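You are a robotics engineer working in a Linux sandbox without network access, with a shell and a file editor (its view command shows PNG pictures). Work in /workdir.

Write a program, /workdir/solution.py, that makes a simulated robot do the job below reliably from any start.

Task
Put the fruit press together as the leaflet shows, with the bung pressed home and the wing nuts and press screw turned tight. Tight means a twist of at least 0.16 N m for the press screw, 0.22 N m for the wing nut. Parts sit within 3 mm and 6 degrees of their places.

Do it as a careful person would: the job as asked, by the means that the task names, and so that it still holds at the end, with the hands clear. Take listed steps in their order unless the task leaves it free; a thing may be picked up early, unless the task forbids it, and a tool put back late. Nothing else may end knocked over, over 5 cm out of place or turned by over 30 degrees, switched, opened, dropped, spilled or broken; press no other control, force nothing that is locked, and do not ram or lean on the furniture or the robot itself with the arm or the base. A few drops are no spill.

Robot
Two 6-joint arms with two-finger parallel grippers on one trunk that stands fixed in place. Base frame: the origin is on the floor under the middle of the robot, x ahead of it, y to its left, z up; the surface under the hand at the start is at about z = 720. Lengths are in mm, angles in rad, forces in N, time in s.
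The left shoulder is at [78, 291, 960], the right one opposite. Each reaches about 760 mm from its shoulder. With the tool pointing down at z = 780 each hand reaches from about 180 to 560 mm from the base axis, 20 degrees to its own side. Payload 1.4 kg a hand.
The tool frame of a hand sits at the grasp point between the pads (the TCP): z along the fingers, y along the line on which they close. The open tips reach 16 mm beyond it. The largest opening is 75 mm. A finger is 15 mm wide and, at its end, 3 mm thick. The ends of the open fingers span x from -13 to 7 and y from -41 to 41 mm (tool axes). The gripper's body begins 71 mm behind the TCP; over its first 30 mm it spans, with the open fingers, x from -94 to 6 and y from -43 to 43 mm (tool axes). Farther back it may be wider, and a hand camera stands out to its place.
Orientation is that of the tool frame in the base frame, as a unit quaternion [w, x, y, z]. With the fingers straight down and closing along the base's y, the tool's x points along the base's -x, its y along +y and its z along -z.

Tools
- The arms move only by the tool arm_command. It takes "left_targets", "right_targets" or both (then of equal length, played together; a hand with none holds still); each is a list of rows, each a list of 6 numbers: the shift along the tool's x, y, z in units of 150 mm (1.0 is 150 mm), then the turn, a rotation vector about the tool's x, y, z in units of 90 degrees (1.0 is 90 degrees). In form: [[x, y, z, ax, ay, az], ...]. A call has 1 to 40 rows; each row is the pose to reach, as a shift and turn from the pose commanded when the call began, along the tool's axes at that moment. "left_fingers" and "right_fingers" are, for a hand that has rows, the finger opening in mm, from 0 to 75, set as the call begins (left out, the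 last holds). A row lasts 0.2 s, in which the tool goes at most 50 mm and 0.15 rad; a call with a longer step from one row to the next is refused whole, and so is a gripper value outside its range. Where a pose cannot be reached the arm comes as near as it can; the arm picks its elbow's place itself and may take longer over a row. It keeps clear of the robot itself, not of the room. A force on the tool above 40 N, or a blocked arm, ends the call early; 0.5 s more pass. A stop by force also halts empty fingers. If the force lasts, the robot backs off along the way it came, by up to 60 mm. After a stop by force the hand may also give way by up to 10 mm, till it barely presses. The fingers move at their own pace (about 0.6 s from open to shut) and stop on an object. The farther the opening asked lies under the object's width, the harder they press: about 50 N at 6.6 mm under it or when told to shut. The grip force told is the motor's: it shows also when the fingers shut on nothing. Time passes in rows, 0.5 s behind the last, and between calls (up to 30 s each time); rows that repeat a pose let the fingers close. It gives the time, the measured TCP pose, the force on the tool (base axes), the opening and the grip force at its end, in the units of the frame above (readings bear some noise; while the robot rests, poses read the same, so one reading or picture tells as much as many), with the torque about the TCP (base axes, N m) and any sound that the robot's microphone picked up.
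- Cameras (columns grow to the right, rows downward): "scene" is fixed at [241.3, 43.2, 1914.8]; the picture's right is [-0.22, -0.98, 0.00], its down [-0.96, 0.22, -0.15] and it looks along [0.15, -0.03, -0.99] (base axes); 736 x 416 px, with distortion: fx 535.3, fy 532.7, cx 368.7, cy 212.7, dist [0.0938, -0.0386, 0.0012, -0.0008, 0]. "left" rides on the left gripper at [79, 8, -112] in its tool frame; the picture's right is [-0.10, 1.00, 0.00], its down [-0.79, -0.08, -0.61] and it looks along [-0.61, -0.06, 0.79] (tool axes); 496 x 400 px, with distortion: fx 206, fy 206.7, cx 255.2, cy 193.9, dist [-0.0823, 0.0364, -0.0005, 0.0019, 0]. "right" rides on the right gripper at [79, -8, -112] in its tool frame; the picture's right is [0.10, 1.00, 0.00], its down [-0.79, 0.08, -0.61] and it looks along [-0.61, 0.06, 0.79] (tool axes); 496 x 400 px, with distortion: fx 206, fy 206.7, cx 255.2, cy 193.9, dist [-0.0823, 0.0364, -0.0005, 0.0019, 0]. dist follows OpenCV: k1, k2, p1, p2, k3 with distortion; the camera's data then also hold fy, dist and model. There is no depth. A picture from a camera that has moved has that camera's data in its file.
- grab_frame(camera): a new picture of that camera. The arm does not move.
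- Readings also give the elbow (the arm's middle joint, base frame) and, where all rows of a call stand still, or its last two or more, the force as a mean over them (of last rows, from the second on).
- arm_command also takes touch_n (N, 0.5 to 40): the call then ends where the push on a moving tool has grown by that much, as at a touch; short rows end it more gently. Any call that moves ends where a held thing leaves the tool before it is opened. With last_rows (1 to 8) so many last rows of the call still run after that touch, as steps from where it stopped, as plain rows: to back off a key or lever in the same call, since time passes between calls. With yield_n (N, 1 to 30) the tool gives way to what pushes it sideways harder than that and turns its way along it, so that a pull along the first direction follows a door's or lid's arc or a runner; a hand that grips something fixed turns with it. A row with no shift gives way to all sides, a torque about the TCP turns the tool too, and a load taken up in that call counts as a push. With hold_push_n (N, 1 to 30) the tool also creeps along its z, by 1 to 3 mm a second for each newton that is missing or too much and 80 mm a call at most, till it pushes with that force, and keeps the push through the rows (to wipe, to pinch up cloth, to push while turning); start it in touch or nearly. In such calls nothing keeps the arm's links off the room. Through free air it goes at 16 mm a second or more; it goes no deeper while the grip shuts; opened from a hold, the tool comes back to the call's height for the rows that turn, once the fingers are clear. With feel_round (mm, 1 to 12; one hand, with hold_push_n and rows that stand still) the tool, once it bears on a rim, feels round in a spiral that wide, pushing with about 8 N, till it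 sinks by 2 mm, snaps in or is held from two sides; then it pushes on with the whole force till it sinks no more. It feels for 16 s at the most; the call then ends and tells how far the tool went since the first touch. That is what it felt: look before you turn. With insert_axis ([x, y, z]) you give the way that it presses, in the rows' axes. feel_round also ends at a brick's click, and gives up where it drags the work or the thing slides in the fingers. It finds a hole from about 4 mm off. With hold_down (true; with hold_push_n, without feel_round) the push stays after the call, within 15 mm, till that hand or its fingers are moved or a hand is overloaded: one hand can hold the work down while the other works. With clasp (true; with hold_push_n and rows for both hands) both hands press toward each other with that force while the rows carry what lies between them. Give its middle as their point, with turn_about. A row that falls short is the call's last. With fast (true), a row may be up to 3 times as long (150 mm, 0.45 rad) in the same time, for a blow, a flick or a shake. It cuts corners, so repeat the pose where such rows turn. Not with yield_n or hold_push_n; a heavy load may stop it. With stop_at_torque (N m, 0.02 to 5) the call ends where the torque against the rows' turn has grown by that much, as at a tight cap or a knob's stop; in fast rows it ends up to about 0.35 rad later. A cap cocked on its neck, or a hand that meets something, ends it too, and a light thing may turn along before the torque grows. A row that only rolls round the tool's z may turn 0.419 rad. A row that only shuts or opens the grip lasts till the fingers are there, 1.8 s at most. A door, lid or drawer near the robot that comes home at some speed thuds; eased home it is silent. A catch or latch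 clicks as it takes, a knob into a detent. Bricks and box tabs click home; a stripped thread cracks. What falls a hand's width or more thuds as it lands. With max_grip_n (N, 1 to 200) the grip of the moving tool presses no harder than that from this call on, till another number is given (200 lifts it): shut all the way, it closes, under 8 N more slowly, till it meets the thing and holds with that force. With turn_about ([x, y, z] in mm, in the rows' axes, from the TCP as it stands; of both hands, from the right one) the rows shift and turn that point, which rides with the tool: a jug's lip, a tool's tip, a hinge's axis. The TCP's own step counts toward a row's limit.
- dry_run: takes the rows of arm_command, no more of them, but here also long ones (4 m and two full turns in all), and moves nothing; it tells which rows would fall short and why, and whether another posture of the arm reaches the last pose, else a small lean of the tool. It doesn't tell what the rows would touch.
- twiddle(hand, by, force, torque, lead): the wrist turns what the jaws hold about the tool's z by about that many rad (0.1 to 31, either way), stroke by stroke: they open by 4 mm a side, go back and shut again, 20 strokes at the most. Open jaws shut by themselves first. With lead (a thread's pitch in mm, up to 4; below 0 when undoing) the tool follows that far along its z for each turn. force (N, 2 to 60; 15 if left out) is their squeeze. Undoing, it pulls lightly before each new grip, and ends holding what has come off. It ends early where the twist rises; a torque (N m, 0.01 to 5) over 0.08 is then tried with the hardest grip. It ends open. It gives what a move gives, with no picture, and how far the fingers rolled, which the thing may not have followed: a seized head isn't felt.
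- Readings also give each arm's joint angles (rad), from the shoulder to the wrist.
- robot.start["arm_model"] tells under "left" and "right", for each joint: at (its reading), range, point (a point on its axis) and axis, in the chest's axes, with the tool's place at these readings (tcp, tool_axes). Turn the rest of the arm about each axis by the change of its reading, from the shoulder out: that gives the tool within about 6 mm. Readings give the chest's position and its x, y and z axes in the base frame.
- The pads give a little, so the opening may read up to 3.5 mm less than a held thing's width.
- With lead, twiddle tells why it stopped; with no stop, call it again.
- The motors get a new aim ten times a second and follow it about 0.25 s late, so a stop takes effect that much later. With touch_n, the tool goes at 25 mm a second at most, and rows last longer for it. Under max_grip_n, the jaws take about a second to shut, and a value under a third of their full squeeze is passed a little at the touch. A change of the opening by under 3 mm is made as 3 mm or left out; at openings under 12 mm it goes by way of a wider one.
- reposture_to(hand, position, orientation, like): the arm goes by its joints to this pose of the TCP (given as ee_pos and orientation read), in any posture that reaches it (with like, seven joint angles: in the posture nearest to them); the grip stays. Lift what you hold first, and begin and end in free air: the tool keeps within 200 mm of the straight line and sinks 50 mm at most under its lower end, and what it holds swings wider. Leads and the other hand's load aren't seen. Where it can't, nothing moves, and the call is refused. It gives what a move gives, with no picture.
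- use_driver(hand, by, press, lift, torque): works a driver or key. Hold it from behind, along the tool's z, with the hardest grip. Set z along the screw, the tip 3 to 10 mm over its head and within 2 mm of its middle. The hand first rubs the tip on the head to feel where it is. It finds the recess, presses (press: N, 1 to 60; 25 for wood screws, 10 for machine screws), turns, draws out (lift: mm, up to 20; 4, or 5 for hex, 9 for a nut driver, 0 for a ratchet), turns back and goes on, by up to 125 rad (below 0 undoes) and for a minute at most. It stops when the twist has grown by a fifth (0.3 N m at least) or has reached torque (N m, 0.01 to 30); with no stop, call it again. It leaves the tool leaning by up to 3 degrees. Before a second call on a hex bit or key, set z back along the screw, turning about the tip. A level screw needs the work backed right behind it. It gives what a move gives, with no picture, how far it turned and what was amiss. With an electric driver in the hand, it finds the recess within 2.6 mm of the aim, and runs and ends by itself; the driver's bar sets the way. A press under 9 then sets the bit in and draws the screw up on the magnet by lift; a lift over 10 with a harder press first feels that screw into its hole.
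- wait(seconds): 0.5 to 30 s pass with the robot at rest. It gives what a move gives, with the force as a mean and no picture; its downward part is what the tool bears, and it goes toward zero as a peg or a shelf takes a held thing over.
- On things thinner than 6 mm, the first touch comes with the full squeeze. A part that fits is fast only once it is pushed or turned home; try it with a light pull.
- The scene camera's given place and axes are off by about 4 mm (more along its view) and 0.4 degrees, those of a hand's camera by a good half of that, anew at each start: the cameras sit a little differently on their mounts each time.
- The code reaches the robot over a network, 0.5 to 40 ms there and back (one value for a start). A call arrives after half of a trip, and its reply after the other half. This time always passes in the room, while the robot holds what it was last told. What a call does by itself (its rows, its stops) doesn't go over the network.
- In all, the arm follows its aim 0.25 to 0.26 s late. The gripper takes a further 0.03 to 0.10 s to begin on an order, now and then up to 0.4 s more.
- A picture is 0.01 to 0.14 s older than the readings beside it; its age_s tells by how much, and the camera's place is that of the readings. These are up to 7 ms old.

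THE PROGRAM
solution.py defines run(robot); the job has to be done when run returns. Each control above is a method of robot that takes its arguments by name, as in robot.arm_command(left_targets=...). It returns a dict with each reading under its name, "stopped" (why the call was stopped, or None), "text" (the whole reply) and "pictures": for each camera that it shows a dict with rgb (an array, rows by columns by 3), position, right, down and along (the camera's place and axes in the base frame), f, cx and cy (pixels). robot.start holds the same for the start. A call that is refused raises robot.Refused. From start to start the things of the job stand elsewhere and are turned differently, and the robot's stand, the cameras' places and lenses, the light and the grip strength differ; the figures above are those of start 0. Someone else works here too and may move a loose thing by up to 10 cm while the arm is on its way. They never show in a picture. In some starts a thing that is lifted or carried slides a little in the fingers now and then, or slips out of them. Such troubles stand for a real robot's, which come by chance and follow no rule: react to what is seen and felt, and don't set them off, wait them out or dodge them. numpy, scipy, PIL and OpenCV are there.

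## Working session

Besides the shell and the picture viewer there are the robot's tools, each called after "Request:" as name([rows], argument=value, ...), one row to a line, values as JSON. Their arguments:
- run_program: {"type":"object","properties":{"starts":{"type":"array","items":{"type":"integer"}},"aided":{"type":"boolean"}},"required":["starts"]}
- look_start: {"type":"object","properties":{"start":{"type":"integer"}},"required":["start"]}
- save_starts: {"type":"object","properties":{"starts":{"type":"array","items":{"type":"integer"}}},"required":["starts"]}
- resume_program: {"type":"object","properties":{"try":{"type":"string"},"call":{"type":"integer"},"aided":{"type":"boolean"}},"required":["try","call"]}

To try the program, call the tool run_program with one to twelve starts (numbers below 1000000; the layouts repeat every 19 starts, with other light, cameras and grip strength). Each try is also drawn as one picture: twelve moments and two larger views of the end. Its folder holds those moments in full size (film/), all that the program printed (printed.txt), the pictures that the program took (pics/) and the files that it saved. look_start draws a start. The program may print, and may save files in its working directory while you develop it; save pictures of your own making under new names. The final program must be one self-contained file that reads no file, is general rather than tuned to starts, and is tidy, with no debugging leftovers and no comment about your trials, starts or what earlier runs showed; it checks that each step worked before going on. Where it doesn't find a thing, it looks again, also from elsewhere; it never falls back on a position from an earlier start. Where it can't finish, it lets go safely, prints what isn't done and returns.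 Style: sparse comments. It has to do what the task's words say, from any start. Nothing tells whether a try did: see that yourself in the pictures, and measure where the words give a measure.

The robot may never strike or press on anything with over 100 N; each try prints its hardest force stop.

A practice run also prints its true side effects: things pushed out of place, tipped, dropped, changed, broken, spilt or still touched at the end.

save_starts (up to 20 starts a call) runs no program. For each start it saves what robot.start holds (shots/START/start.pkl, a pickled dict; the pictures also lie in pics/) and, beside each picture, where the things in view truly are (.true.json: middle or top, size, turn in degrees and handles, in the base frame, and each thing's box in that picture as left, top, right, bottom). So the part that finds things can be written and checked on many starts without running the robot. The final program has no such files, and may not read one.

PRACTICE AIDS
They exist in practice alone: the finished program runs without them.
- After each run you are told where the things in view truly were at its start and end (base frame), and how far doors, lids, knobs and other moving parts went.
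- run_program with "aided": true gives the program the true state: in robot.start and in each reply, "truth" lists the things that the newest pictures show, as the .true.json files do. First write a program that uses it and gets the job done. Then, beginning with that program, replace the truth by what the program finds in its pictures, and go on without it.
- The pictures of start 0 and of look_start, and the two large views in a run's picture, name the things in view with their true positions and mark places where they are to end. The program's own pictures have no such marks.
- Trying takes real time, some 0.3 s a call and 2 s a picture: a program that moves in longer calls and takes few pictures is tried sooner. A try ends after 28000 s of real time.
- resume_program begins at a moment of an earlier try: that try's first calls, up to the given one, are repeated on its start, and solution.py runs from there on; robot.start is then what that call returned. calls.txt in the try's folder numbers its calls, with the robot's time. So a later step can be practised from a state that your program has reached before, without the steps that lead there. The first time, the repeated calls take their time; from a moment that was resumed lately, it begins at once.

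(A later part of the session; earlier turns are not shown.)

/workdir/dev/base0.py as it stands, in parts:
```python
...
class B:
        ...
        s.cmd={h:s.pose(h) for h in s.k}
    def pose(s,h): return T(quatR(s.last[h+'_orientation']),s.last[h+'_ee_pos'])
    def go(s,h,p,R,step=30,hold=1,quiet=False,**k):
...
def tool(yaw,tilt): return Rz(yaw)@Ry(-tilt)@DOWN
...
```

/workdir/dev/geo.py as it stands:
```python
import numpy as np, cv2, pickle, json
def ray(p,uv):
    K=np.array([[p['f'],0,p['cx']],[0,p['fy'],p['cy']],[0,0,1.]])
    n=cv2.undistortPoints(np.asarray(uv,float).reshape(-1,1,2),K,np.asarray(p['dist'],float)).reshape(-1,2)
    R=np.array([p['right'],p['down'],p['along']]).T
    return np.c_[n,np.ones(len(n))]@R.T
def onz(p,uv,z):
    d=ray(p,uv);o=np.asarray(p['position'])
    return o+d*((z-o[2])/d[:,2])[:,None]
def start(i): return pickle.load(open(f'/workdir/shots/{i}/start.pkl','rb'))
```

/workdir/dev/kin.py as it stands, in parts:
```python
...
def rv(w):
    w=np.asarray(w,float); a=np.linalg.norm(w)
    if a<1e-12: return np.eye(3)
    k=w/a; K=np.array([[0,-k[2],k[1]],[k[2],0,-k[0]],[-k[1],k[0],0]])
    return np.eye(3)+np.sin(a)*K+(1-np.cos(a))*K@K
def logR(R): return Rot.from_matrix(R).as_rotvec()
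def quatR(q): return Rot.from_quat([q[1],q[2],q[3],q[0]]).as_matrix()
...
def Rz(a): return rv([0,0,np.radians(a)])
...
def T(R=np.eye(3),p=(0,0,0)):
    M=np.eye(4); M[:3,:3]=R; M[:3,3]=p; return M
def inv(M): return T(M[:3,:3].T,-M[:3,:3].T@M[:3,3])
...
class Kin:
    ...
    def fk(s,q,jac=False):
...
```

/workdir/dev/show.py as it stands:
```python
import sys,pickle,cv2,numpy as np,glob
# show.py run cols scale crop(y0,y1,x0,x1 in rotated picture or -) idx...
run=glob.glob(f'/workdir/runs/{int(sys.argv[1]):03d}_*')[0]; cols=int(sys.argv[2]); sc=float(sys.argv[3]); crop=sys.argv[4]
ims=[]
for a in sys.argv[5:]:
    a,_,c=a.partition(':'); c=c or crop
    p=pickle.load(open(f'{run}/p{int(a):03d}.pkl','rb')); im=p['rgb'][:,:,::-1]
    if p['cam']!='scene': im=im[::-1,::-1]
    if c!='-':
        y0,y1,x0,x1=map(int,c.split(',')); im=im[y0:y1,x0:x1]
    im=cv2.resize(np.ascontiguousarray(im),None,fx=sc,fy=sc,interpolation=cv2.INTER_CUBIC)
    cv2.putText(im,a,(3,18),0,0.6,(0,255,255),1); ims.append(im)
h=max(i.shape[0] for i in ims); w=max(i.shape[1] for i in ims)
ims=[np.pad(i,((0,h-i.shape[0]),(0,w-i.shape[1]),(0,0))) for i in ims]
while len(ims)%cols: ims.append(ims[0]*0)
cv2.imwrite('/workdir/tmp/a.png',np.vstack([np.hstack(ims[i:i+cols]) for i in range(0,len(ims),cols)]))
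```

```bash
cd /workdir/dev; python3 - <<'E'
from kin import *
from geo import *
np.set_printoptions(precision=2,suppress=True,linewidth=170,floatmode='fixed')
q0,log=pickle.load(open('../runs/007_start1/fr.pkl','rb'))
k=Kin(start(1),'right')
for h,c,r in log:
    q=np.array(r[h+'_joint angles'])[J]
    M,Jm=k.fk(q,True); Jm[:3]/=1000
    tau=Jm.T@np.r_[r[h+'_contact_force'],r[h+'_ft_torque']]
    print('%5.2f'%np.degrees(c-q0)[1],np.degrees(q-q0),np.degrees(c-q),tau)
E
cd ..; python3 dev/show.py 7 3 1 - 0 2 4 6 8 10
```

```text
 0.00 [-0.11 -0.91  0.03  0.94 -0.55 -0.50] [ 0.11  0.91 -0.03 -0.94  0.55  0.50] [ 0.16  0.09  0.49  0.39 -0.10  0.00]
 0.25 [-0.11 -0.68  0.03  0.77 -0.15 -0.09] [ 0.23  0.93  0.22 -0.52  0.40  0.34] [ 0.05 -0.16  0.08  0.19  0.00 -0.01]
 0.50 [-0.11 -0.51  0.03  0.77 -0.15 -0.04] [ 0.36  1.01  0.47 -0.27  0.65  0.54] [ 0.13 -0.46 -0.16  0.15 -0.07  0.00]
 0.75 [ 0.12 -0.28  0.32  0.77  0.31 -0.04] [ 0.25  1.03  0.43 -0.02  0.44  0.79] [-0.16 -0.56 -0.61 -0.21  0.06 -0.03]
 1.00 [0.12 0.12 0.32 0.77 0.31 0.19] [0.38 0.88 0.68 0.23 0.69 0.81] [-0.25 -0.35 -0.22  0.04  0.10 -0.02]
 1.25 [0.24 0.29 0.32 0.77 0.71 0.71] [0.39 0.96 0.93 0.48 0.54 0.54] [-0.25 -0.22 -0.26 -0.12  0.11 -0.08]
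 1.50 [0.41 0.29 1.00 0.77 1.05 1.11] [0.34 1.21 0.50 0.73 0.45 0.39] [-0.03 -0.18 -0.04  0.08 -0.00 -0.02]
 1.75 [0.52 0.52 1.52 0.77 1.34 1.28] [0.35 1.23 0.23 0.98 0.41 0.47] [-0.40 -0.35 -0.17  0.02  0.16 -0.05]
 2.00 [0.64 0.98 1.52 1.17 1.45 1.51] [0.36 1.02 0.48 0.83 0.55 0.49] [-0.02  0.12  0.17  0.08 -0.03 -0.02]
 2.25 [0.69 1.21 1.75 1.34 1.62 1.68] [0.43 1.04 0.50 0.91 0.63 0.57] [-0.01  0.09  0.33  0.25 -0.01  0.01]
 2.50 [0.81 1.38 1.92 1.57 1.74 1.85] [0.44 1.12 0.58 0.93 0.76 0.65] [-0.07 -0.67 -0.68 -0.24  0.02 -0.03]
 2.75 [1.04 1.78 2.04 1.74 2.25 1.97] [0.34 0.97 0.71 1.01 0.50 0.78] [-0.31 -0.74 -0.82 -0.33  0.15 -0.07]
 3.00 [1.09 1.90 2.32 2.09 2.43 2.25] [0.41 1.10 0.68 0.91 0.57 0.75] [ 0.04 -0.27 -0.19 -0.03 -0.05 -0.03]
 3.25 [1.09 2.07 2.61 2.26 2.54 2.48] [0.53 1.18 0.64 0.99 0.71 0.77] [ 0.18 -0.61 -0.58 -0.17 -0.06 -0.04]
 3.50 [1.44 2.41 2.72 2.54 3.06 2.88] [0.31 1.09 0.78 0.96 0.44 0.62] [-0.18 -0.09 -0.15 -0.11  0.06 -0.09]
 3.75 [1.44 2.70 3.01 2.77 3.06 3.00] [0.44 1.05 0.74 0.98 0.69 0.75] [-0.07 -0.29 -0.40 -0.18  0.05 -0.02]
 4.00 [1.61 3.10 3.24 3.17 3.51 3.40] [0.39 0.90 0.76 0.83 0.49 0.60] [-0.30 -0.50 -0.52 -0.15  0.17 -0.09]
 3.75 [1.61 3.10 3.35 3.23 3.46 3.29] [0.26 0.65 0.40 0.52 0.29 0.46] [-0.31 -0.47 -0.62 -0.28  0.15 -0.05]
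 3.50 [1.61 3.10 3.35 3.23 3.46 3.29] [0.14 0.40 0.15 0.27 0.04 0.21] [-0.01 -0.16 -0.21 -0.09 -0.02 -0.01]
 3.25 [1.61 3.10 3.35 3.23 3.46 3.29] [ 0.01  0.15 -0.10  0.02 -0.21 -0.04] [ 0.12  0.36  0.44  0.15 -0.03  0.01]
 3.00 [1.44 3.10 3.35 3.23 3.34 3.29] [ 0.06 -0.10 -0.35 -0.23 -0.34 -0.29] [ 0.01 -0.23 -0.02  0.10 -0.01  0.00]
 2.75 [1.44 3.10 3.35 3.17 3.34 3.29] [-0.06 -0.35 -0.60 -0.42 -0.59 -0.54] [-0.36  0.34  0.14 -0.06  0.16 -0.02]
 2.50 [1.32 3.10 3.35 3.17 3.11 3.29] [-0.07 -0.60 -0.85 -0.67 -0.61 -0.79] [ 0.23  0.60  0.72  0.32 -0.10  0.09]
 2.25 [1.32 3.10 3.24 3.06 2.94 2.77] [-0.20 -0.85 -0.99 -0.81 -0.69 -0.52] [ 0.09  0.41  0.39  0.13 -0.05  0.02]
 2.00 [1.21 3.10 3.12 2.77 2.54 2.77] [-0.21 -1.10 -1.12 -0.77 -0.54 -0.77] [ 0.41  0.25  0.29  0.12 -0.22  0.07]
 1.75 [1.21 2.98 3.01 2.37 2.54 2.60] [-0.33 -1.23 -1.26 -0.62 -0.79 -0.85] [-0.27  0.31  0.25  0.06  0.11  0.02]
 1.50 [1.04 2.98 2.32 2.26 2.25 2.25] [-0.29 -1.48 -0.82 -0.76 -0.75 -0.75] [ 0.59  0.38  0.33  0.11 -0.25  0.07]
 1.25 [1.04 2.81 2.21 2.09 2.02 1.80] [-0.41 -1.56 -0.96 -0.84 -0.77 -0.55] [ 0.08  0.51  0.47  0.14 -0.03  0.03]
 1.00 [0.92 2.47 1.81 1.86 1.74 1.57] [-0.42 -1.47 -0.81 -0.86 -0.74 -0.57] [0.04 0.71 0.71 0.24 0.01 0.01]
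 0.75 [0.69 2.18 1.75 1.45 1.34 1.40] [-0.32 -1.43 -1.00 -0.70 -0.59 -0.65] [ 0.26  0.18  0.23  0.11 -0.09  0.05]
 0.50 [0.64 1.78 1.63 1.28 1.34 1.11] [-0.39 -1.28 -1.13 -0.78 -0.84 -0.61] [-0.12  0.43  0.24 -0.03  0.08  0.00]
 0.25 [0.52 1.72 1.35 1.05 0.94 0.99] [-0.40 -1.47 -1.10 -0.80 -0.69 -0.74] [ 0.10  0.67  0.60  0.14 -0.01  0.00]
 0.00 [0.29 1.09 1.12 0.54 0.65 0.77] [-0.29 -1.09 -1.12 -0.54 -0.65 -0.77] [-0.18  0.02  0.08  0.07  0.09 -0.01]
-0.25 [0.29 1.09 0.95 0.54 0.53 0.48] [-0.42 -1.34 -1.20 -0.79 -0.78 -0.73] [ 0.13  0.14  0.16  0.10 -0.04  0.03]
-0.50 [0.12 0.58 0.72 0.14 0.25 0.31] [-0.37 -1.08 -1.22 -0.64 -0.75 -0.81] [ 0.36  0.34  0.24  0.03 -0.14  0.08]
-0.75 [-0.11  0.58  0.43  0.08 -0.15 -0.32] [-0.27 -1.33 -1.18 -0.83 -0.60 -0.43] [ 0.14  0.44  0.22 -0.02 -0.04  0.05]
-1.00 [-0.17  0.29 -0.08 -0.15 -0.27 -0.50] [-0.33 -1.29 -0.92 -0.85 -0.73 -0.50] [ 0.34  0.47  0.35  0.09 -0.13  0.07]
-1.25 [-0.28  0.12 -0.14 -0.26 -0.38 -0.61] [-0.34 -1.37 -1.11 -0.99 -0.87 -0.64] [ 0.21  0.62  0.35 -0.01 -0.05  0.03]
-1.50 [-0.39 -0.28 -0.37 -0.67 -0.90 -0.84] [-0.36 -1.22 -1.13 -0.83 -0.60 -0.66] [ 0.14  0.16  0.01 -0.06 -0.03 -0.00]
-1.75 [-0.51 -0.63 -0.37 -1.07 -0.95 -0.90] [-0.37 -1.12 -1.38 -0.68 -0.80 -0.85] [ 0.26  0.18  0.08 -0.01 -0.13  0.08]
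-2.00 [-0.68 -0.68 -1.06 -1.12 -1.24 -1.53] [-0.32 -1.32 -0.94 -0.88 -0.76 -0.47] [-0.12  0.56  0.39  0.08  0.10 -0.01]
-2.25 [-0.68 -1.08 -1.06 -1.52 -1.47 -1.64] [-0.44 -1.17 -1.19 -0.73 -0.78 -0.61] [ 0.23  0.77  0.47  0.03 -0.06  0.02]
-2.50 [-0.91 -1.20 -1.34 -1.64 -1.64 -1.81] [-0.34 -1.30 -1.16 -0.86 -0.86 -0.69] [ 0.09  0.59  0.57  0.21 -0.03  0.04]
-2.75 [-0.91 -1.49 -1.69 -1.93 -1.87 -1.93] [-0.46 -1.26 -1.06 -0.82 -0.88 -0.82] [ 0.53  0.22  0.04 -0.06 -0.23  0.11]
-3.00 [-1.08 -1.71 -1.69 -2.27 -2.39 -2.50] [-0.42 -1.29 -1.31 -0.73 -0.61 -0.50] [ 0.26  0.54  0.36  0.08 -0.10  0.00]
-3.25 [-1.31 -2.00 -2.09 -2.33 -2.67 -2.73] [-0.31 -1.25 -1.16 -0.92 -0.58 -0.52] [ 0.43  0.47  0.51  0.19 -0.16  0.10]
-3.50 [-1.37 -2.23 -2.26 -2.67 -2.79 -2.84] [-0.38 -1.27 -1.24 -0.83 -0.71 -0.66] [-0.43  0.55  0.49  0.17  0.21 -0.01]
-3.75 [-1.60 -2.52 -2.55 -2.84 -3.07 -3.25] [-0.28 -1.23 -1.20 -0.91 -0.68 -0.50] [-0.09  0.36  0.31  0.11  0.04  0.01]
-4.00 [-1.60 -2.69 -2.78 -3.01 -3.36 -3.42] [-0.40 -1.31 -1.22 -0.99 -0.64 -0.58] [ 0.35  0.78  0.61  0.14 -0.11  0.04]
-2.00 [-1.37 -2.63 -2.78 -3.01 -2.44 -2.73] [0.37 0.63 0.78 1.01 0.44 0.73] [-0.10 -0.18 -0.30 -0.18  0.05 -0.03]
 0.00 [-0.39 -0.91 -0.54 -1.35 -0.55 -0.84] [0.39 0.91 0.54 1.35 0.55 0.84] [-0.20 -0.09 -0.03 -0.01  0.12 -0.06]
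 2.00 [0.64 1.32 1.23 1.05 1.51 1.11] [0.36 0.68 0.77 0.95 0.49 0.89] [-0.12  0.06  0.09  0.03  0.03 -0.01]
 3.00 [1.09 2.18 2.21 1.86 2.43 2.20] [0.41 0.82 0.79 1.14 0.57 0.80] [ 0.02 -0.59 -0.36  0.05  0.01 -0.04]
 4.00 [1.61 3.10 3.35 2.94 3.46 3.29] [0.39 0.90 0.65 1.06 0.54 0.71] [-0.18 -0.04 -0.03 -0.03  0.08 -0.02]
 5.00 [2.13 4.07 4.21 4.03 4.32 4.49] [0.37 0.93 0.79 0.97 0.68 0.51] [-0.44 -0.43 -0.60 -0.28  0.22 -0.04]
 8.00 [3.62 7.22 7.14 7.24 7.01 7.01] [0.38 0.78 0.86 0.76 0.99 0.99] [ 0.13 -0.41 -0.31 -0.03 -0.08 -0.05]
 8.00 [3.62 7.40 7.14 7.64 7.52 7.35] [0.38 0.60 0.86 0.36 0.48 0.65] [-0.05 -0.19  0.09  0.20 -0.01 -0.02]
 8.00 [3.62 7.40 7.14 7.64 7.52 7.35] [0.38 0.60 0.86 0.36 0.48 0.65] [-0.10  0.08  0.24  0.14  0.04 -0.07]
 4.00 [2.30 5.28 4.61 5.24 5.23 5.00] [-0.30 -1.28 -0.61 -1.24 -1.23 -1.00] [ 0.03  0.18  0.06 -0.03 -0.03  0.06]
 0.00 [0.29 0.98 0.72 1.17 1.22 0.99] [-0.29 -0.98 -0.72 -1.17 -1.22 -0.99] [-0.09  0.23  0.08 -0.04  0.02  0.03]
-4.00 [-1.71 -3.09 -2.95 -2.96 -2.79 -2.84] [-0.29 -0.91 -1.05 -1.04 -1.21 -1.16] [-0.02 -0.03  0.09  0.13  0.02 -0.00]
-8.00 [-3.60 -7.50 -6.96 -7.25 -6.97 -7.14] [-0.40 -0.50 -1.04 -0.75 -1.03 -0.86] [ 0.24  0.79  1.00  0.54 -0.08  0.07]
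-8.00 [-3.66 -7.50 -6.96 -7.25 -7.26 -7.43] [-0.34 -0.50 -1.04 -0.75 -0.74 -0.57] [ 0.32  0.34  0.49  0.27 -0.11  0.09]
-4.00 [-2.40 -4.92 -4.50 -5.54 -4.85 -5.19] [0.40 0.92 0.50 1.54 0.85 1.19] [ 0.12 -0.00  0.03  0.00 -0.07 -0.02]
 0.00 [-0.51 -0.80 -0.66 -0.95 -0.90 -1.13] [0.51 0.80 0.66 0.95 0.90 1.13] [-0.18 -0.10 -0.37 -0.29  0.10 -0.05]
```

View /workdir/tmp/a.png

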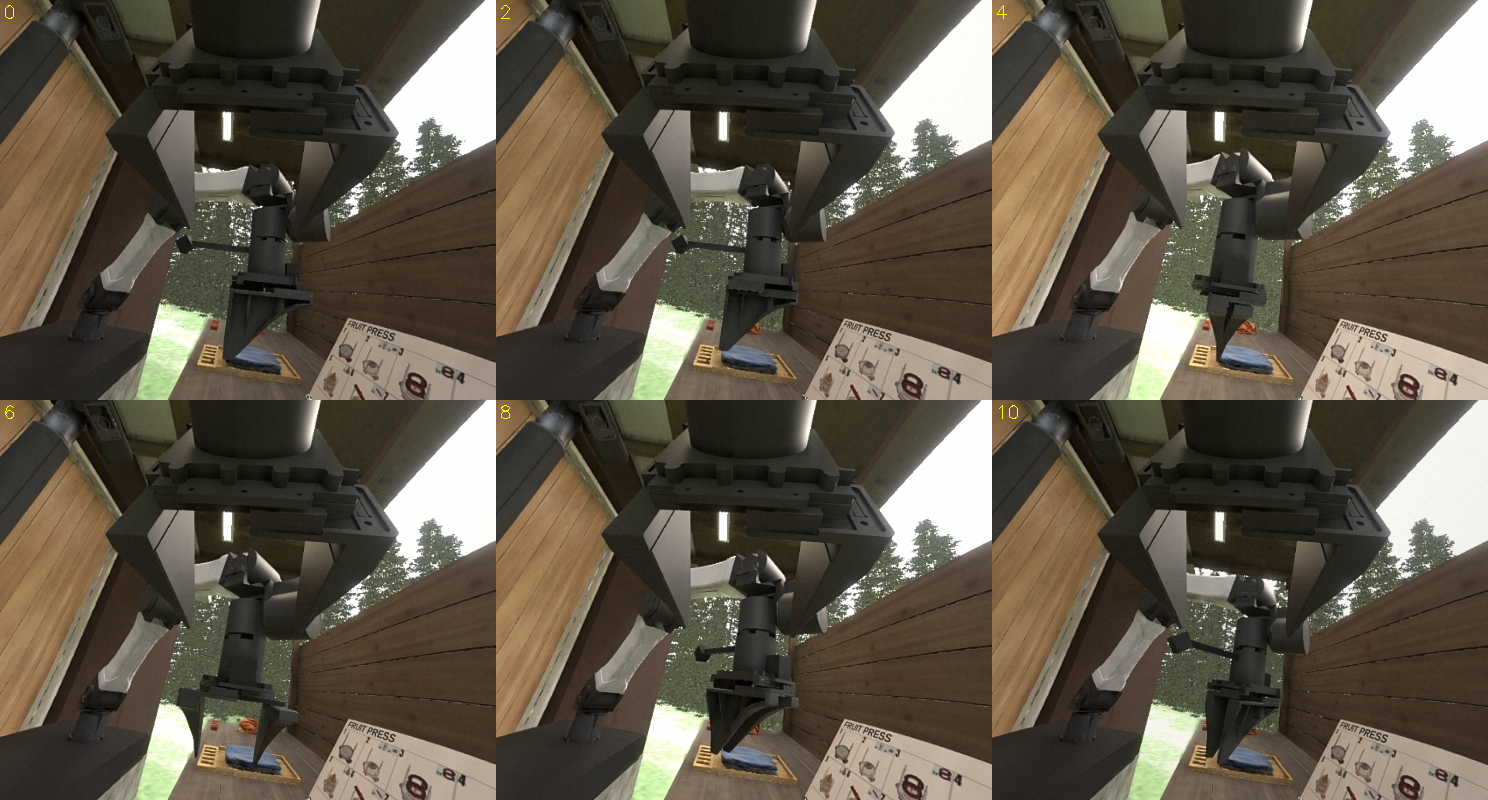

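```bash
cd /workdir
cat > dev/vis.py <<'E'
import cv2
from scipy.spatial import ConvexHull
from kin import *

def unit(v): return v/np.linalg.norm(v,axis=-1,keepdims=True)
def move(M,P): return P@M[:3,:3].T+M[:3,3]
def ngon(r,n,start=0.0):
    a=start+np.arange(n)*2*np.pi/n
    return r*np.c_[np.cos(a),np.sin(a)]
def rect(w,h,x=0,y=0): return np.array([[-w,-h],[w,-h],[w,h],[-w,h]])/2+[x,y]
def lift(xy,z): return np.c_[xy,np.full(len(xy),float(z))]

class Shape:
    def __init__(s):
        s.P=[];s.D=[];s.cones=[];s.solids=[];s.M=np.eye(4)
    def line(s,a,b,n):
        a,b=move(s.M,np.array([a,b],float))
        s.P.append(a+np.outer((np.arange(n)+.5)/n*.8+.1,b-a)); s.D.append(np.tile(unit(b-a),(n,1)))
    def loop(s,pts,n):
        n=np.resize(n,len(pts))
        for a,b,k in zip(pts,np.roll(pts,-1,0),n): s.line(a,b,k)
    def circle(s,x,y,z,r,n):
        c=ngon(1,n,.1)
        s.P.append(move(s.M,lift(c*r+[x,y],z))); s.D.append(lift(c[:,::-1]*[-1,1],0)@s.M[:3,:3].T)
    def solid(s,pts): s.solids.append(move(s.M,np.asarray(pts,float)))
    def prism(s,xy,z0,z1,n,up,top=True,bottom=True):
        s.solid(np.r_[lift(xy,z0),lift(xy,z1)])
        if top: s.loop(lift(xy,z1),n)
        if bottom: s.loop(lift(xy,z0),n)
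        for p in xy:
            if up: s.line([*p,z0],[*p,z1],up)
    def cone(s,x,y,z0,z1,r0,r1,n,solid=True):
        if n: s.cones.append((*move(s.M,np.array([[x,y,z0],[x,y,z1]],float)),r0,r1,n))
        if solid: s.solid(np.r_[lift(ngon(r0,16)+[x,y],z0),lift(ngon(r1,16)+[x,y],z1)])
    def edges(s,eye):
        P,D=list(s.P),list(s.D)
        for a,b,r0,r1,n in s.cones:
            z=unit(b-a); e=eye-a; h=e@z; e=e-h*z; d=np.linalg.norm(e); x=e/d; y=np.cross(z,x)
            c=np.clip((r0+(r1-r0)*h/np.linalg.norm(b-a))/d,-1,1)
            for side in (-1,1):
                o=c*x+side*np.sqrt(1-c*c)*y
                p,q=a+r0*o,b+r1*o
                P.append(p+np.outer((np.arange(n)+.5)/n*.8+.1,q-p)); D.append(np.tile(unit(q-p),(n,1)))
        return np.vstack(P),np.vstack(D)
    def hides(s,eye,P,slack=.3):
        if not hasattr(s,'planes'):
            s.planes=[np.unique(ConvexHull(v).equations.round(5),axis=0) for v in s.solids]
        out=np.zeros(len(P),bool)
        for E in s.planes:
            f0=E[:,:3]@eye+E[:,3]+slack; df=(P-eye)@E[:,:3].T
            t=-f0/np.where(np.abs(df)<1e-9,1e-9,df)
            out|=np.where(df<0,t,0).max(1).clip(0)<np.where(df>=0,t,1).min(1).clip(None,1)
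        return out

class View:
    def __init__(s,p):
        s.rgb=p['rgb']; s.h,s.w=s.rgb.shape[:2]
        s.f=np.array([p['f'],p.get('fy',p['f'])]); s.c=np.array([p['cx'],p['cy']],float); s.dist=np.array(p.get('dist',np.zeros(5)),float)
        s.read=T(Rot.from_matrix(np.array([p['right'],p['down'],p['along']]).T).as_matrix(),p['position'])
        s.pose=s.read.copy()
        s.img=cv2.GaussianBlur(s.rgb.astype(np.float32),(0,0),.6)
    def pix(s,Pc):
        n=Pc[...,:2]/np.maximum(Pc[...,2:],1e-3); n=n.clip(-3,3); x,y=n[...,0],n[...,1]; r=x*x+y*y
        k1,k2,p1,p2,k3=s.dist; g=1+r*(k1+r*(k2+r*k3))
        return np.stack([x*g+2*p1*x*y+p2*(r+2*x*x),y*g+p1*(r+2*y*y)+2*p2*x*y],-1)*s.f+s.c
    def project(s,P): return s.pix(move(inv(s.pose),np.asarray(P,float)))
    def rays(s,uv):
        K=np.array([[s.f[0],0,s.c[0]],[0,s.f[1],s.c[1]],[0,0,1]])
        n=cv2.undistortPointsIter(np.asarray(uv,float).reshape(-1,1,2),K,s.dist,None,None,(3,20,1e-6)).reshape(-1,2)
        return lift(n,1)@s.pose[:3,:3].T
    def onz(s,uv,z):
        d=s.rays(uv); return s.pose[:3,3]+d*((z-s.pose[2,3])/d[:,2])[:,None]
    def inside(s,uv,m=3): return (uv[...,0]>m)&(uv[...,0]<s.w-1-m)&(uv[...,1]>m)&(uv[...,1]<s.h-1-m)
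    def sample(s,img,uv):
        return cv2.remap(img,uv[...,0].astype(np.float32),uv[...,1].astype(np.float32),cv2.INTER_CUBIC,borderMode=cv2.BORDER_REPLICATE)
E
cat > dev/meas.py <<'E'
import sys,glob,pickle
from vis import *
from scipy.optimize import least_squares
np.set_printoptions(precision=2,suppress=True,linewidth=170)
def load(run,i):
    d=glob.glob(f'/workdir/runs/{run:03d}_*')[0]
    p=pickle.load(open(f'{d}/p{i:03d}.pkl','rb')); v=View(p); v.p=p; v.id=(run,i); v.cam=p['cam']
    if v.cam!='scene':
        r=p['read']; v.tool=T(quatR(r[v.cam+'_orientation']),r[v.cam+'_ee_pos']); v.q=np.array(r[v.cam+'_joint angles'])[J]; v.gap=r[v.cam+'_finger_gap']
    return v
def twist(d): return T(rv(d[3:]),d[:3])
def handmask(v):
    m=np.zeros((v.h,v.w),np.uint8)
    if v.cam=='scene': return m
    C=inv(v.read)@v.tool; g=v.gap/2
    for pts in ([(x,sg*y,z) for x,y,z in ((-8,g-2,10),(9,g-2,10),(-8,g+6,10),(9,g+6,10),(9,g-2,-75),(9,g+30,-65),(9,g+30,-80),(-94,g-2,-68),(-94,g+30,-68))] for sg in (1,-1)):
        cv2.fillConvexPoly(m,cv2.convexHull(v.pix(move(C,np.array(pts,float))).astype(np.int32)),1)
    pts=[(x,y,z) for x in (-94,8) for y in (-50,50) for z in (-68,-100)]
    cv2.fillConvexPoly(m,cv2.convexHull(v.pix(move(C,np.array(pts,float))).astype(np.int32)),1)
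    m[300:]=1
    return m
def visible(v,things,k):
    sh,M=things[k]; eye=v.pose[:3,3]
    P,D=sh.edges(move(inv(M),eye)); P=move(M,P); D=D@M[:3,:3].T
    uv=v.project(P); t=v.project(P+D*.5)-uv; ln=np.linalg.norm(t,axis=1)
    ok=v.inside(uv)&(move(inv(v.pose),P)[:,2]>20)&(ln>.02)
    for s2,M2 in things: ok&=~s2.hides(move(inv(M2),eye),move(inv(M2),P))
    if not hasattr(v,'mask'): v.mask=handmask(v)
    i=uv[ok].astype(int); ok[ok]=v.mask[i[:,1],i[:,0]]==0
    t=t/np.maximum(ln,1e-9)[:,None]
    return P,uv,np.c_[-t[:,1],t[:,0]],ok
def profile(v,uv,n,R):
    o=np.arange(-R-.5,R+.51,.5); t=n[:,::-1]*[1,-1]
    g=sum(v.sample(np.sqrt(v.img+10),uv[:,None]+n[:,None]*o[None,:,None]+t[:,None]*k) for k in (-1,0,1))/3
    return o[1:-1],np.linalg.norm(g[:,2:]-g[:,:-2],axis=2)
def match(v,uv,n,R):
    o,g=profile(v,uv,n,R+1)
    pk=(g[:,1:-1]>=g[:,2:])&(g[:,1:-1]>g[:,:-2])
    sc=np.where(pk,np.minimum(g[:,1:-1],1.5)*np.exp(-.5*(o[1:-1]/(R*.7))**2),0)
    j=sc.argmax(1)+1; i=np.arange(len(j)); a,b,c=g[i,j-1],g[i,j],g[i,j+1]
    return o[j]+.25*(a-c)/np.minimum(a-2*b+c,-1e-6),np.where(sc.max(1)>0,np.clip((b-.15)/.5,0,1),0)
def coarse(v,things,deg=7,step=.4):
    U=[visible(v,things,k) for k in range(len(things))]
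    P=np.vstack([u[0][u[3]] for u in U]); n=np.vstack([u[2][u[3]] for u in U])
    if len(P)<10: return
    im=np.sqrt(cv2.GaussianBlur(v.img,(0,0),1.)+10); gx=cv2.Sobel(im,-1,1,0)/8; gy=cv2.Sobel(im,-1,0,1)/8
    Pc=move(inv(v.pose),P); best=(0,); g=np.radians(np.arange(-deg,deg+.01,step))
    for rz in np.radians(np.arange(-deg*.7,deg*.7+.01,1.2)):
        W=np.array([(a,b,rz) for a in g for b in g]); R=Rot.from_rotvec(W).as_matrix()
        uv=v.pix(np.einsum('kij,ni->knj',R,Pc))
        sc=np.minimum(np.linalg.norm(v.sample(gx,uv)*n[:,:1]+v.sample(gy,uv)*n[:,1:],axis=2),.5).mean(1)
        if sc.max()>best[0]: best=(sc.max(),R[sc.argmax()])
    v.pose=v.pose@T(best[1])
def bundle(views,build,par,free,Rs=(4,3,2,1.5),campri=(15,.1),movecam=True,sig=None):
    for R in Rs:
        th=build(par); obs=[]
        for v in views:
            o=[]
            for k in range(len(th)):
                P,uv,n,ok=visible(v,th,k); ii=np.flatnonzero(ok)
                if len(ii):
                    d,w=match(v,uv[ii],n[ii],R); o.append((k,ii,uv[ii]+n[ii]*d[:,None],n[ii],w))
            obs.append(o)
        def resv(v,o,th,pose):
            out=[np.zeros(0)]
            for k,ii,tg,n,w in o:
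                sh,M=th[k]; P=move(M,sh.edges(move(inv(M),pose[:3,3]))[0][ii])
                out.append(((v.pix(move(inv(pose),P))-tg)*n).sum(1))
            return np.concatenate(out)
        x0=dict(par)
        for it in range(3):
            th=build(par); ths=[build({**par,f:par[f]+.05}) for f in free]; nf=len(free); N=nf+6*len(views)
            H=np.eye(N)*1e-9; g=np.zeros(N); H[:nf,:nf]+=np.eye(nf)/4; g[:nf]+=np.array([par[f]-x0[f] for f in free])/4; allr=[]
            for a,(v,o) in enumerate(zip(views,obs)):
                r=resv(v,o,th,v.pose); w=np.concatenate([np.zeros(0)]+[x[4] for x in o])/(1+(r/(R*.3))**2)**2/.25
                eps=np.array([.05]*3+[2e-4]*3)
                Jm=np.array([(resv(v,o,t,v.pose)-r)/.05 for t in ths]+[(resv(v,o,th,v.pose@twist(e))-r)/e.sum() for e in np.diag(eps)]).T
                ix=np.r_[:nf,nf+6*a:nf+6*a+6]; H[np.ix_(ix,ix)]+=Jm.T@(Jm*w[:,None]); g[ix]+=Jm.T@(w*r)
                D=inv(getattr(v,'prior',v.read))@v.pose; pw=1/np.repeat(campri if v.cam!='scene' else (4,.007),3)**2
                if not movecam: pw=pw*1e8; D=np.eye(4)
                H[ix[nf:],ix[nf:]]+=pw; g[ix[nf:]]+=pw*np.r_[D[:3,3],logR(D[:3,:3])]
                v.fit=(len(r),np.mean(np.abs(r)<.6) if len(r) else 0)
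            d=-np.linalg.solve(H,g); C=np.linalg.inv(H)
            for f,x in zip(free,d): par[f]+=x
            for a,v in enumerate(views): v.pose=v.pose@twist(d[nf+6*a:nf+6*a+6]); v.cov=C[nf+6*a:nf+6*a+6,nf+6*a:nf+6*a+6]
    return par
def overlay(v,things,sc=3,crop=None,half=None):
    im=cv2.resize(v.rgb[:,:,::-1],None,fx=sc,fy=sc,interpolation=cv2.INTER_CUBIC); pts=[]
    for k in range(len(things)):
        P,uv,n,ok=visible(v,things,k); pts.append(uv[ok])
        for p in (uv[ok]+.5)*sc-.5: cv2.circle(im,tuple(np.round(p*8).astype(int)),8,(0,255,0),-1,cv2.LINE_AA,3)
    if half is not None:
        c=v.project([crop])[0]; im=cv2.getRectSubPix(im,(2*half*sc,2*half*sc),tuple((c+.5)*sc))
    if v.cam!='scene':
        im=im[::-1,::-1]
        if crop is not None and half is None: im=im[crop[0]*sc:crop[1]*sc,crop[2]*sc:crop[3]*sc]
    im=np.ascontiguousarray(im); cv2.putText(im,str(v.id[1]),(3,18),0,.6,(0,255,255),1); return im
def sheet(ims,cols,name='a'):
    h=max(i.shape[0] for i in ims); w=max(i.shape[1] for i in ims)
    ims=[np.pad(i,((0,h-i.shape[0]),(0,w-i.shape[1]),(0,0))) for i in ims]
    while len(ims)%cols: ims.append(ims[0]*0)
    cv2.imwrite(f'/workdir/tmp/{name}.png',np.vstack([np.hstack(ims[i:i+cols]) for i in range(0,len(ims),cols)]))
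E
cat > dev/m1.py <<'E'
from meas import *
def build(p):
    b=Shape()
    b.circle(0,0,p['rimz'],p['rimr'],60); b.circle(0,0,p['botz'],p['rimr'],60)
    b.cone(0,0,p['botz'],p['floor'],p['rimr'],p['rimr'],0)
    o=ngon(p['rimr'],24); i=ngon(p['rimr']-2.5,24)
    for k in range(24): b.solid(np.r_[lift(np.array([o[k],o[k-1],i[k],i[k-1]]),p['floor']),lift(np.array([o[k],o[k-1],i[k],i[k-1]]),p['rimz'])])
    b.circle(p['holex'],0,p['floor'],p['holer'],16)
    for y in (-p['piny'],0,p['piny']): b.cone(0,y,p['floor'],p['floor']+12,p['pinr'],p['pinr'],3)
    for s in (-1,1):
        b.cone(0,s*p['posty'],p['footz'],p['sh'],p['postr'],p['postr'],20); b.circle(0,s*p['posty'],p['sh'],p['postr'],10)
        b.cone(0,s*p['posty'],p['sh'],p['top'],p['studr'],p['studr'],6); b.circle(0,s*p['posty'],p['top'],p['studr'],8)
        b.prism(rect(p['footw'],p['footy']-70,0,s*(p['footy']+70)/2),0,p['footz'],8,2)
    r=Shape(); r.prism(rect(p['rw'],p['rl'],p['rx'],p['ry']),0,p['rz'],14,3)
    for i in (-1,0,1):
        for j in (-1.5,-.5,.5,1.5):
            r.prism(rect(10,20,i*44,j*42),p['rz'],102-p['ch'],1,6,top=True,bottom=False)
            r.loop(lift(rect(10-2*p['cw'],20-2*p['cw'],i*44,j*42),102),[1,3])
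    m=Shape(); m.prism(rect(232,32),0,p['bz'],[24,4],2); m.cone(0,0,p['bz'],26,p['nr'],p['nr'],1); m.circle(0,0,26,p['nr'],20); m.circle(0,0,26,p['ni'],12)
    for s in (-1,1): m.circle(s*p['hy'],0,p['bz'],p['hr'],12)
    return [(b,T(p=(p['bx'],p['by'],720))),(r,T(p=(540,-295,720))),(m,T(Rz(p['mw']),(p['mx'],p['my'],720)))]
par=dict(bx=500,by=-40,rimz=34,rimr=93,botz=12,floor=16,holex=-78,holer=6.5,piny=74,pinr=3.5,posty=104,footz=12,sh=165,postr=7,top=200,studr=4,footw=44,footy=124,rw=126,rl=166,rx=0,ry=0,rz=26,ch=2,cw=1.5,bz=20,nr=14,ni=7,hy=104,hr=5,mw=-65,mx=409,my=-171)
if __name__=='__main__':
    V=[load(5,i) for i in (14,18,21,22,27,28)]
    th=build(par)
    for v in V: coarse(v,th)
    bundle(V,build,par,[],Rs=(6,4,3))
    sheet([overlay(v,th,2,(120,400,70,440)) for v in V],2)
E
cd dev; time python3 m1.py
```

```text
real	0m6.989s
user	0m7.528s
sys	0m0.371s
```

View /workdir/tmp/a.png

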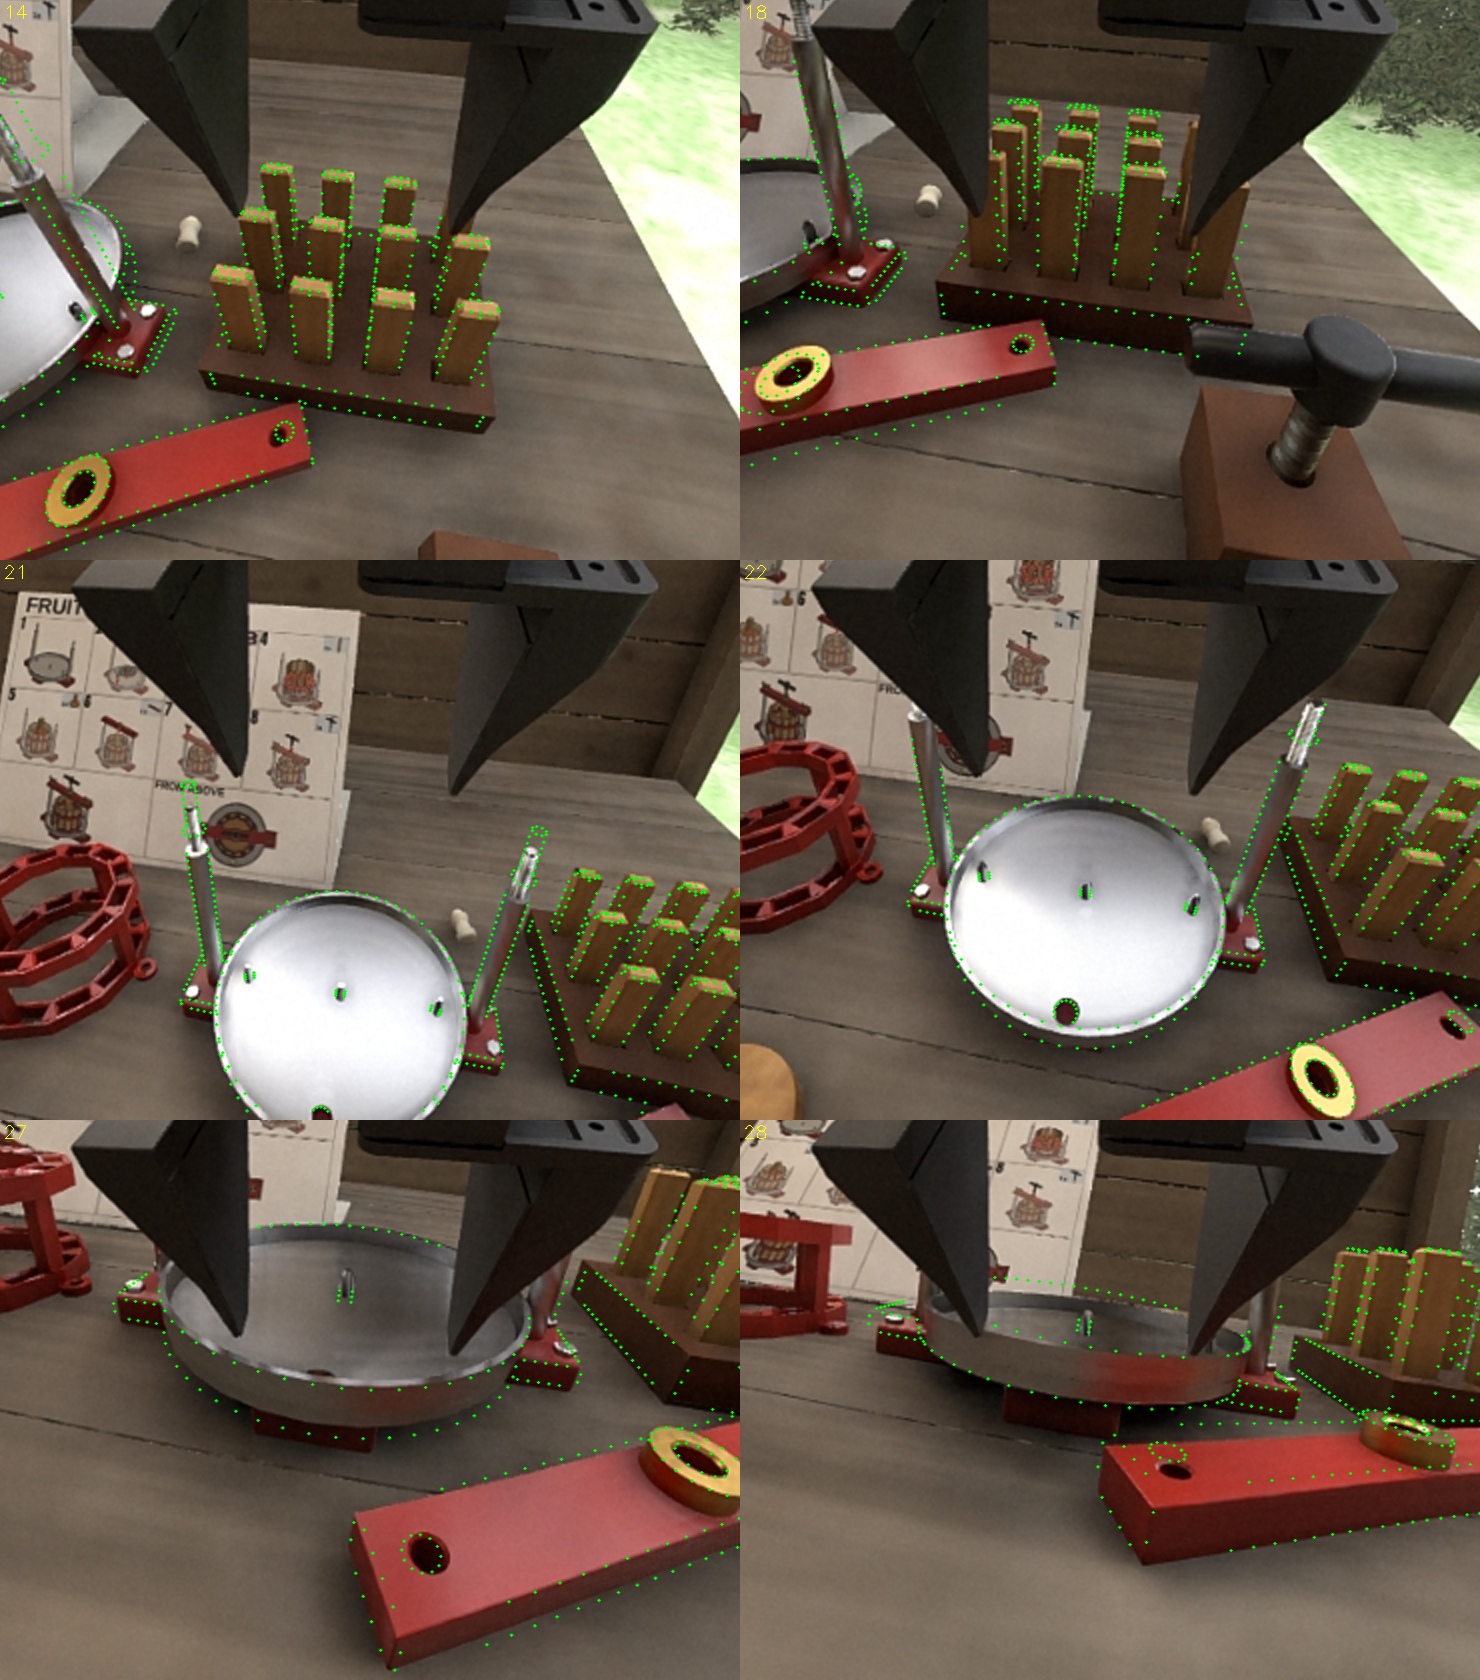

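```bash
cd /workdir/dev; cat > m2.py <<'E'
from m1 import *
par.update(rimz=37,rimr=91,botz=16,floor=20,footz=16,sh=148,top=180,footy=122,rw=128,rl=172,bz=19,posty=102,hy=102,holex=-77,piny=73)
V=[load(5,i) for i in (14,15,16,17,18,21,22,23,24,25,26,27,28,30)]
th=build(par)
for v in V: coarse(v,th)
bundle(V,build,par,[],Rs=(6,4))
free=[k for k in par if k not in('rx','ry')]
bundle(V,build,par,free,Rs=(5,4,3,3,2,2,1.5,1.5))
print({k:round(float(v),1) for k,v in par.items()})
for v in V:
    D=v.pose@inv(v.read)@v.tool
    print(v.id,v.fit,'tcp err',D[:3,3]-v.tool[:3,3],'rot',np.degrees(logR(D[:3,:3]@v.tool[:3,:3].T)),'q',v.q,'sd',np.sqrt(np.diag(v.cov))[:3])
th=build(par)
sheet([overlay(v,th,2,(120,400,70,440)) for v in V if v.id[1] in(18,24,28,30)],2)
E
time python3 m2.py
```

```text
{'bx': 494.8, 'by': -39.6, 'rimz': 37.7, 'rimr': 88.9, 'botz': 17.0, 'floor': 26.0, 'holex': -76.1, 'holer': 6.6, 'piny': 73.0, 'pinr': 3.3, 'posty': 100.3, 'footz': 17.3, 'sh': 154.2, 'postr': 6.9, 'top': 184.1, 'studr': 4.0, 'footw': 45.7, 'footy': 119.2, 'rw': 131.8, 'rl': 175.9, 'rx': 0.0, 'ry': 0.0, 'rz': 29.3, 'ch': 2.3, 'cw': 1.8, 'bz': 15.5, 'nr': 14.1, 'ni': 7.4, 'hy': 100.3, 'hr': 4.7, 'mw': -65.3, 'mx': 408.5, 'my': -170.8}
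(5, 14) (666, np.float64(0.8753753753753754)) tcp err [-1.55  0.21  2.17] rot [-0.11 -1.7   2.47] q [0.02 0.59 1.35 1.01 1.57 0.01] sd [0.24 0.25 0.16]
(5, 15) (508, np.float64(0.844488188976378)) tcp err [-4.02  1.25  2.11] rot [-0.55 -1.    2.43] q [0.02 0.68 1.29 0.84 1.57 0.01] sd [0.21 0.18 0.12]
(5, 16) (343, np.float64(0.8542274052478134)) tcp err [-4.93  1.43  1.49] rot [-0.73 -0.83  2.38] q [0.02 0.77 1.19 0.76 1.57 0.01] sd [0.17 0.18 0.12]
(5, 17) (641, np.float64(0.8798751950078003)) tcp err [-0.01  0.4   2.6 ] rot [-0.15 -1.81  2.38] q [0.02 0.64 1.31 1.02 1.57 0.02] sd [0.25 0.22 0.15]
(5, 18) (542, np.float64(0.8007380073800738)) tcp err [-8.77  0.15 -0.05] rot [-1.02  0.25  2.17] q [0.02 0.27 2.11 0.28 1.58 0.02] sd [0.27 0.32 0.17]
(5, 21) (631, np.float64(0.8225039619651348)) tcp err [-3.21  3.3   2.23] rot [-0.57 -1.27  2.61] q [0.65 0.51 1.15 1.11 1.82 0.58] sd [0.29 0.39 0.28]
(5, 22) (672, np.float64(0.8377976190476191)) tcp err [-4.99  3.43  1.74] rot [-0.71 -0.8   2.5 ] q [0.64 0.59 1.34 0.93 1.79 0.6 ] sd [0.22 0.33 0.2 ]
(5, 23) (480, np.float64(0.7875)) tcp err [-4.42  2.32 -0.03] rot [-0.58 -0.72  2.48] q [0.6  0.8  1.32 0.89 1.68 0.6 ] sd [0.23 0.31 0.21]
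(5, 24) (336, np.float64(0.7619047619047619)) tcp err [-4.74  3.62  0.87] rot [-0.41 -0.89  2.42] q [0.55 0.9  1.14 0.81 1.74 0.53] sd [0.19 0.21 0.12]
(5, 25) (141, np.float64(0.8368794326241135)) tcp err [-4.77  3.34  0.93] rot [-0.81 -0.88  2.41] q [0.52 1.01 1.04 0.64 1.81 0.47] sd [0.2  0.17 0.1 ]
(5, 26) (376, np.float64(0.776595744680851)) tcp err [-2.29  1.12  0.29] rot [-0.71 -0.95  2.29] q [0.59 0.81 1.36 0.68 1.77 0.55] sd [0.18 0.22 0.14]
(5, 27) (428, np.float64(0.8387850467289719)) tcp err [-6.89 -0.89 -1.87] rot [-1.5   0.28  2.4 ] q [0.67 0.68 1.76 0.32 1.87 0.59] sd [0.16 0.18 0.15]
(5, 28) (451, np.float64(0.8203991130820399)) tcp err [-7.79 -1.75 -3.23] rot [-2.27  0.38  2.03] q [ 0.82  0.56  2.19 -0.24  2.15  0.61] sd [0.17 0.21 0.19]
(5, 30) (369, np.float64(0.7479674796747967)) tcp err [-5.62  2.51  0.4 ] rot [-1.76 -0.63  1.4 ] q [0.87 0.13 2.07 0.14 2.28 0.55] sd [0.3  0.41 0.32]
real	0m28.604s
user	0m41.657s
sys	0m0.475s
```

View /workdir/tmp/a.png

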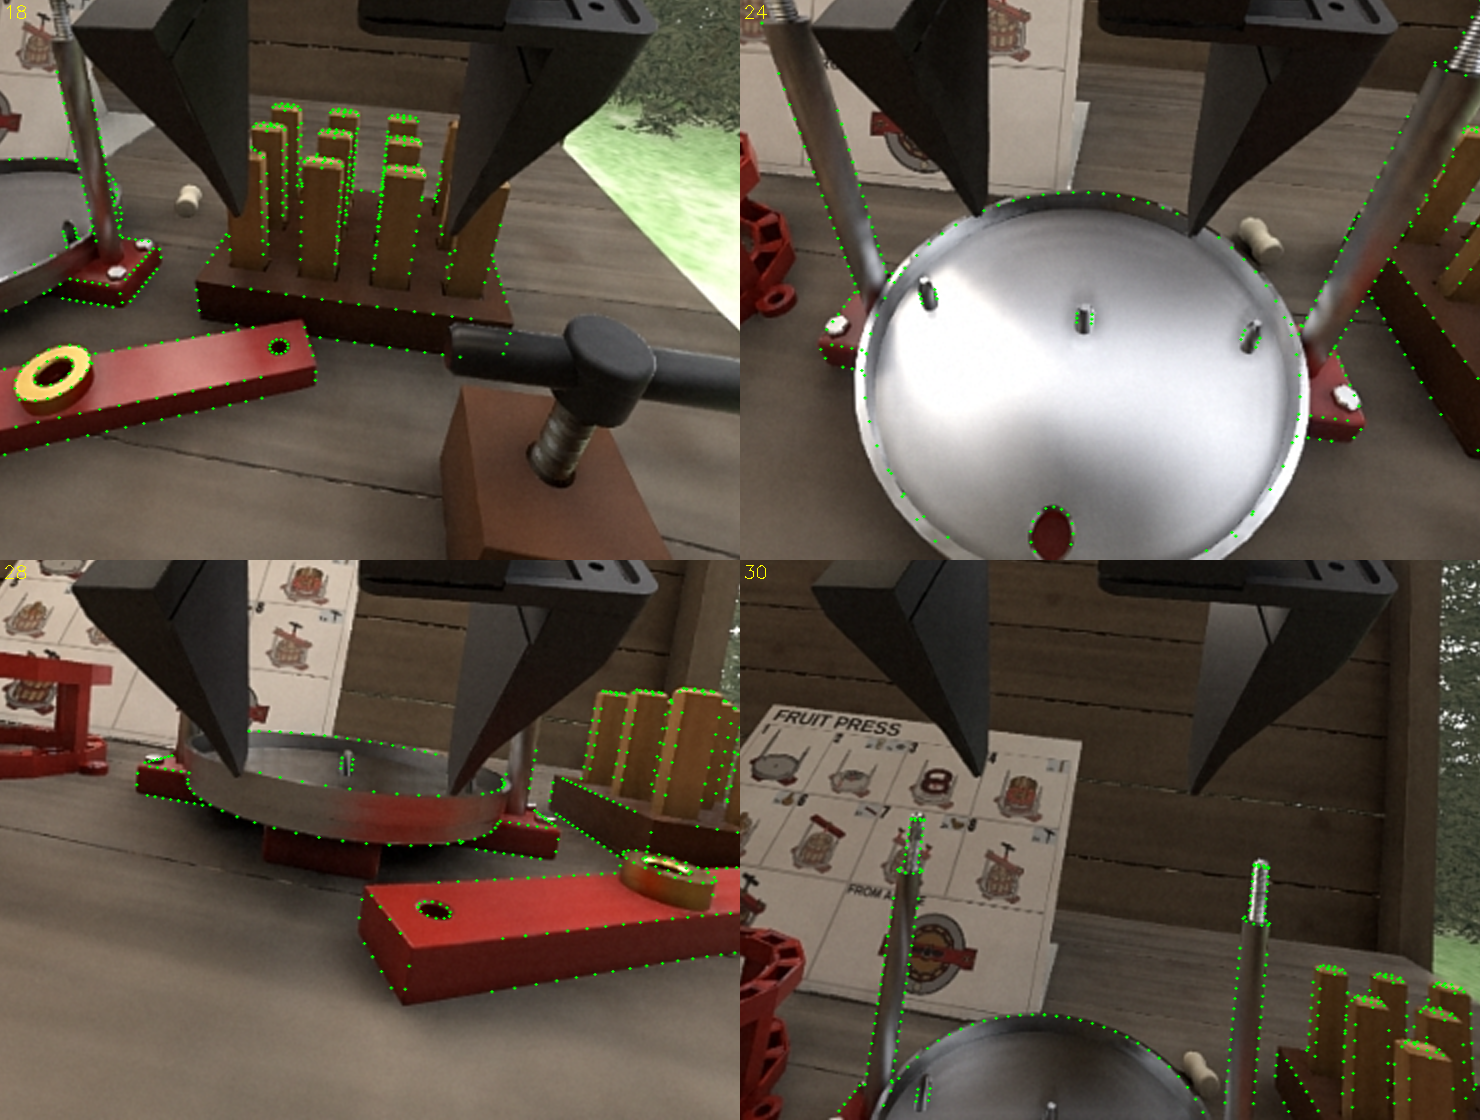

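```bash
cd /workdir
python3 dev/show.py 4 2 4 215,400,145,365 5 6:235,400,130,350 7:190,375,160,380 10:130,315,276,496
```

```text
(no output)
```

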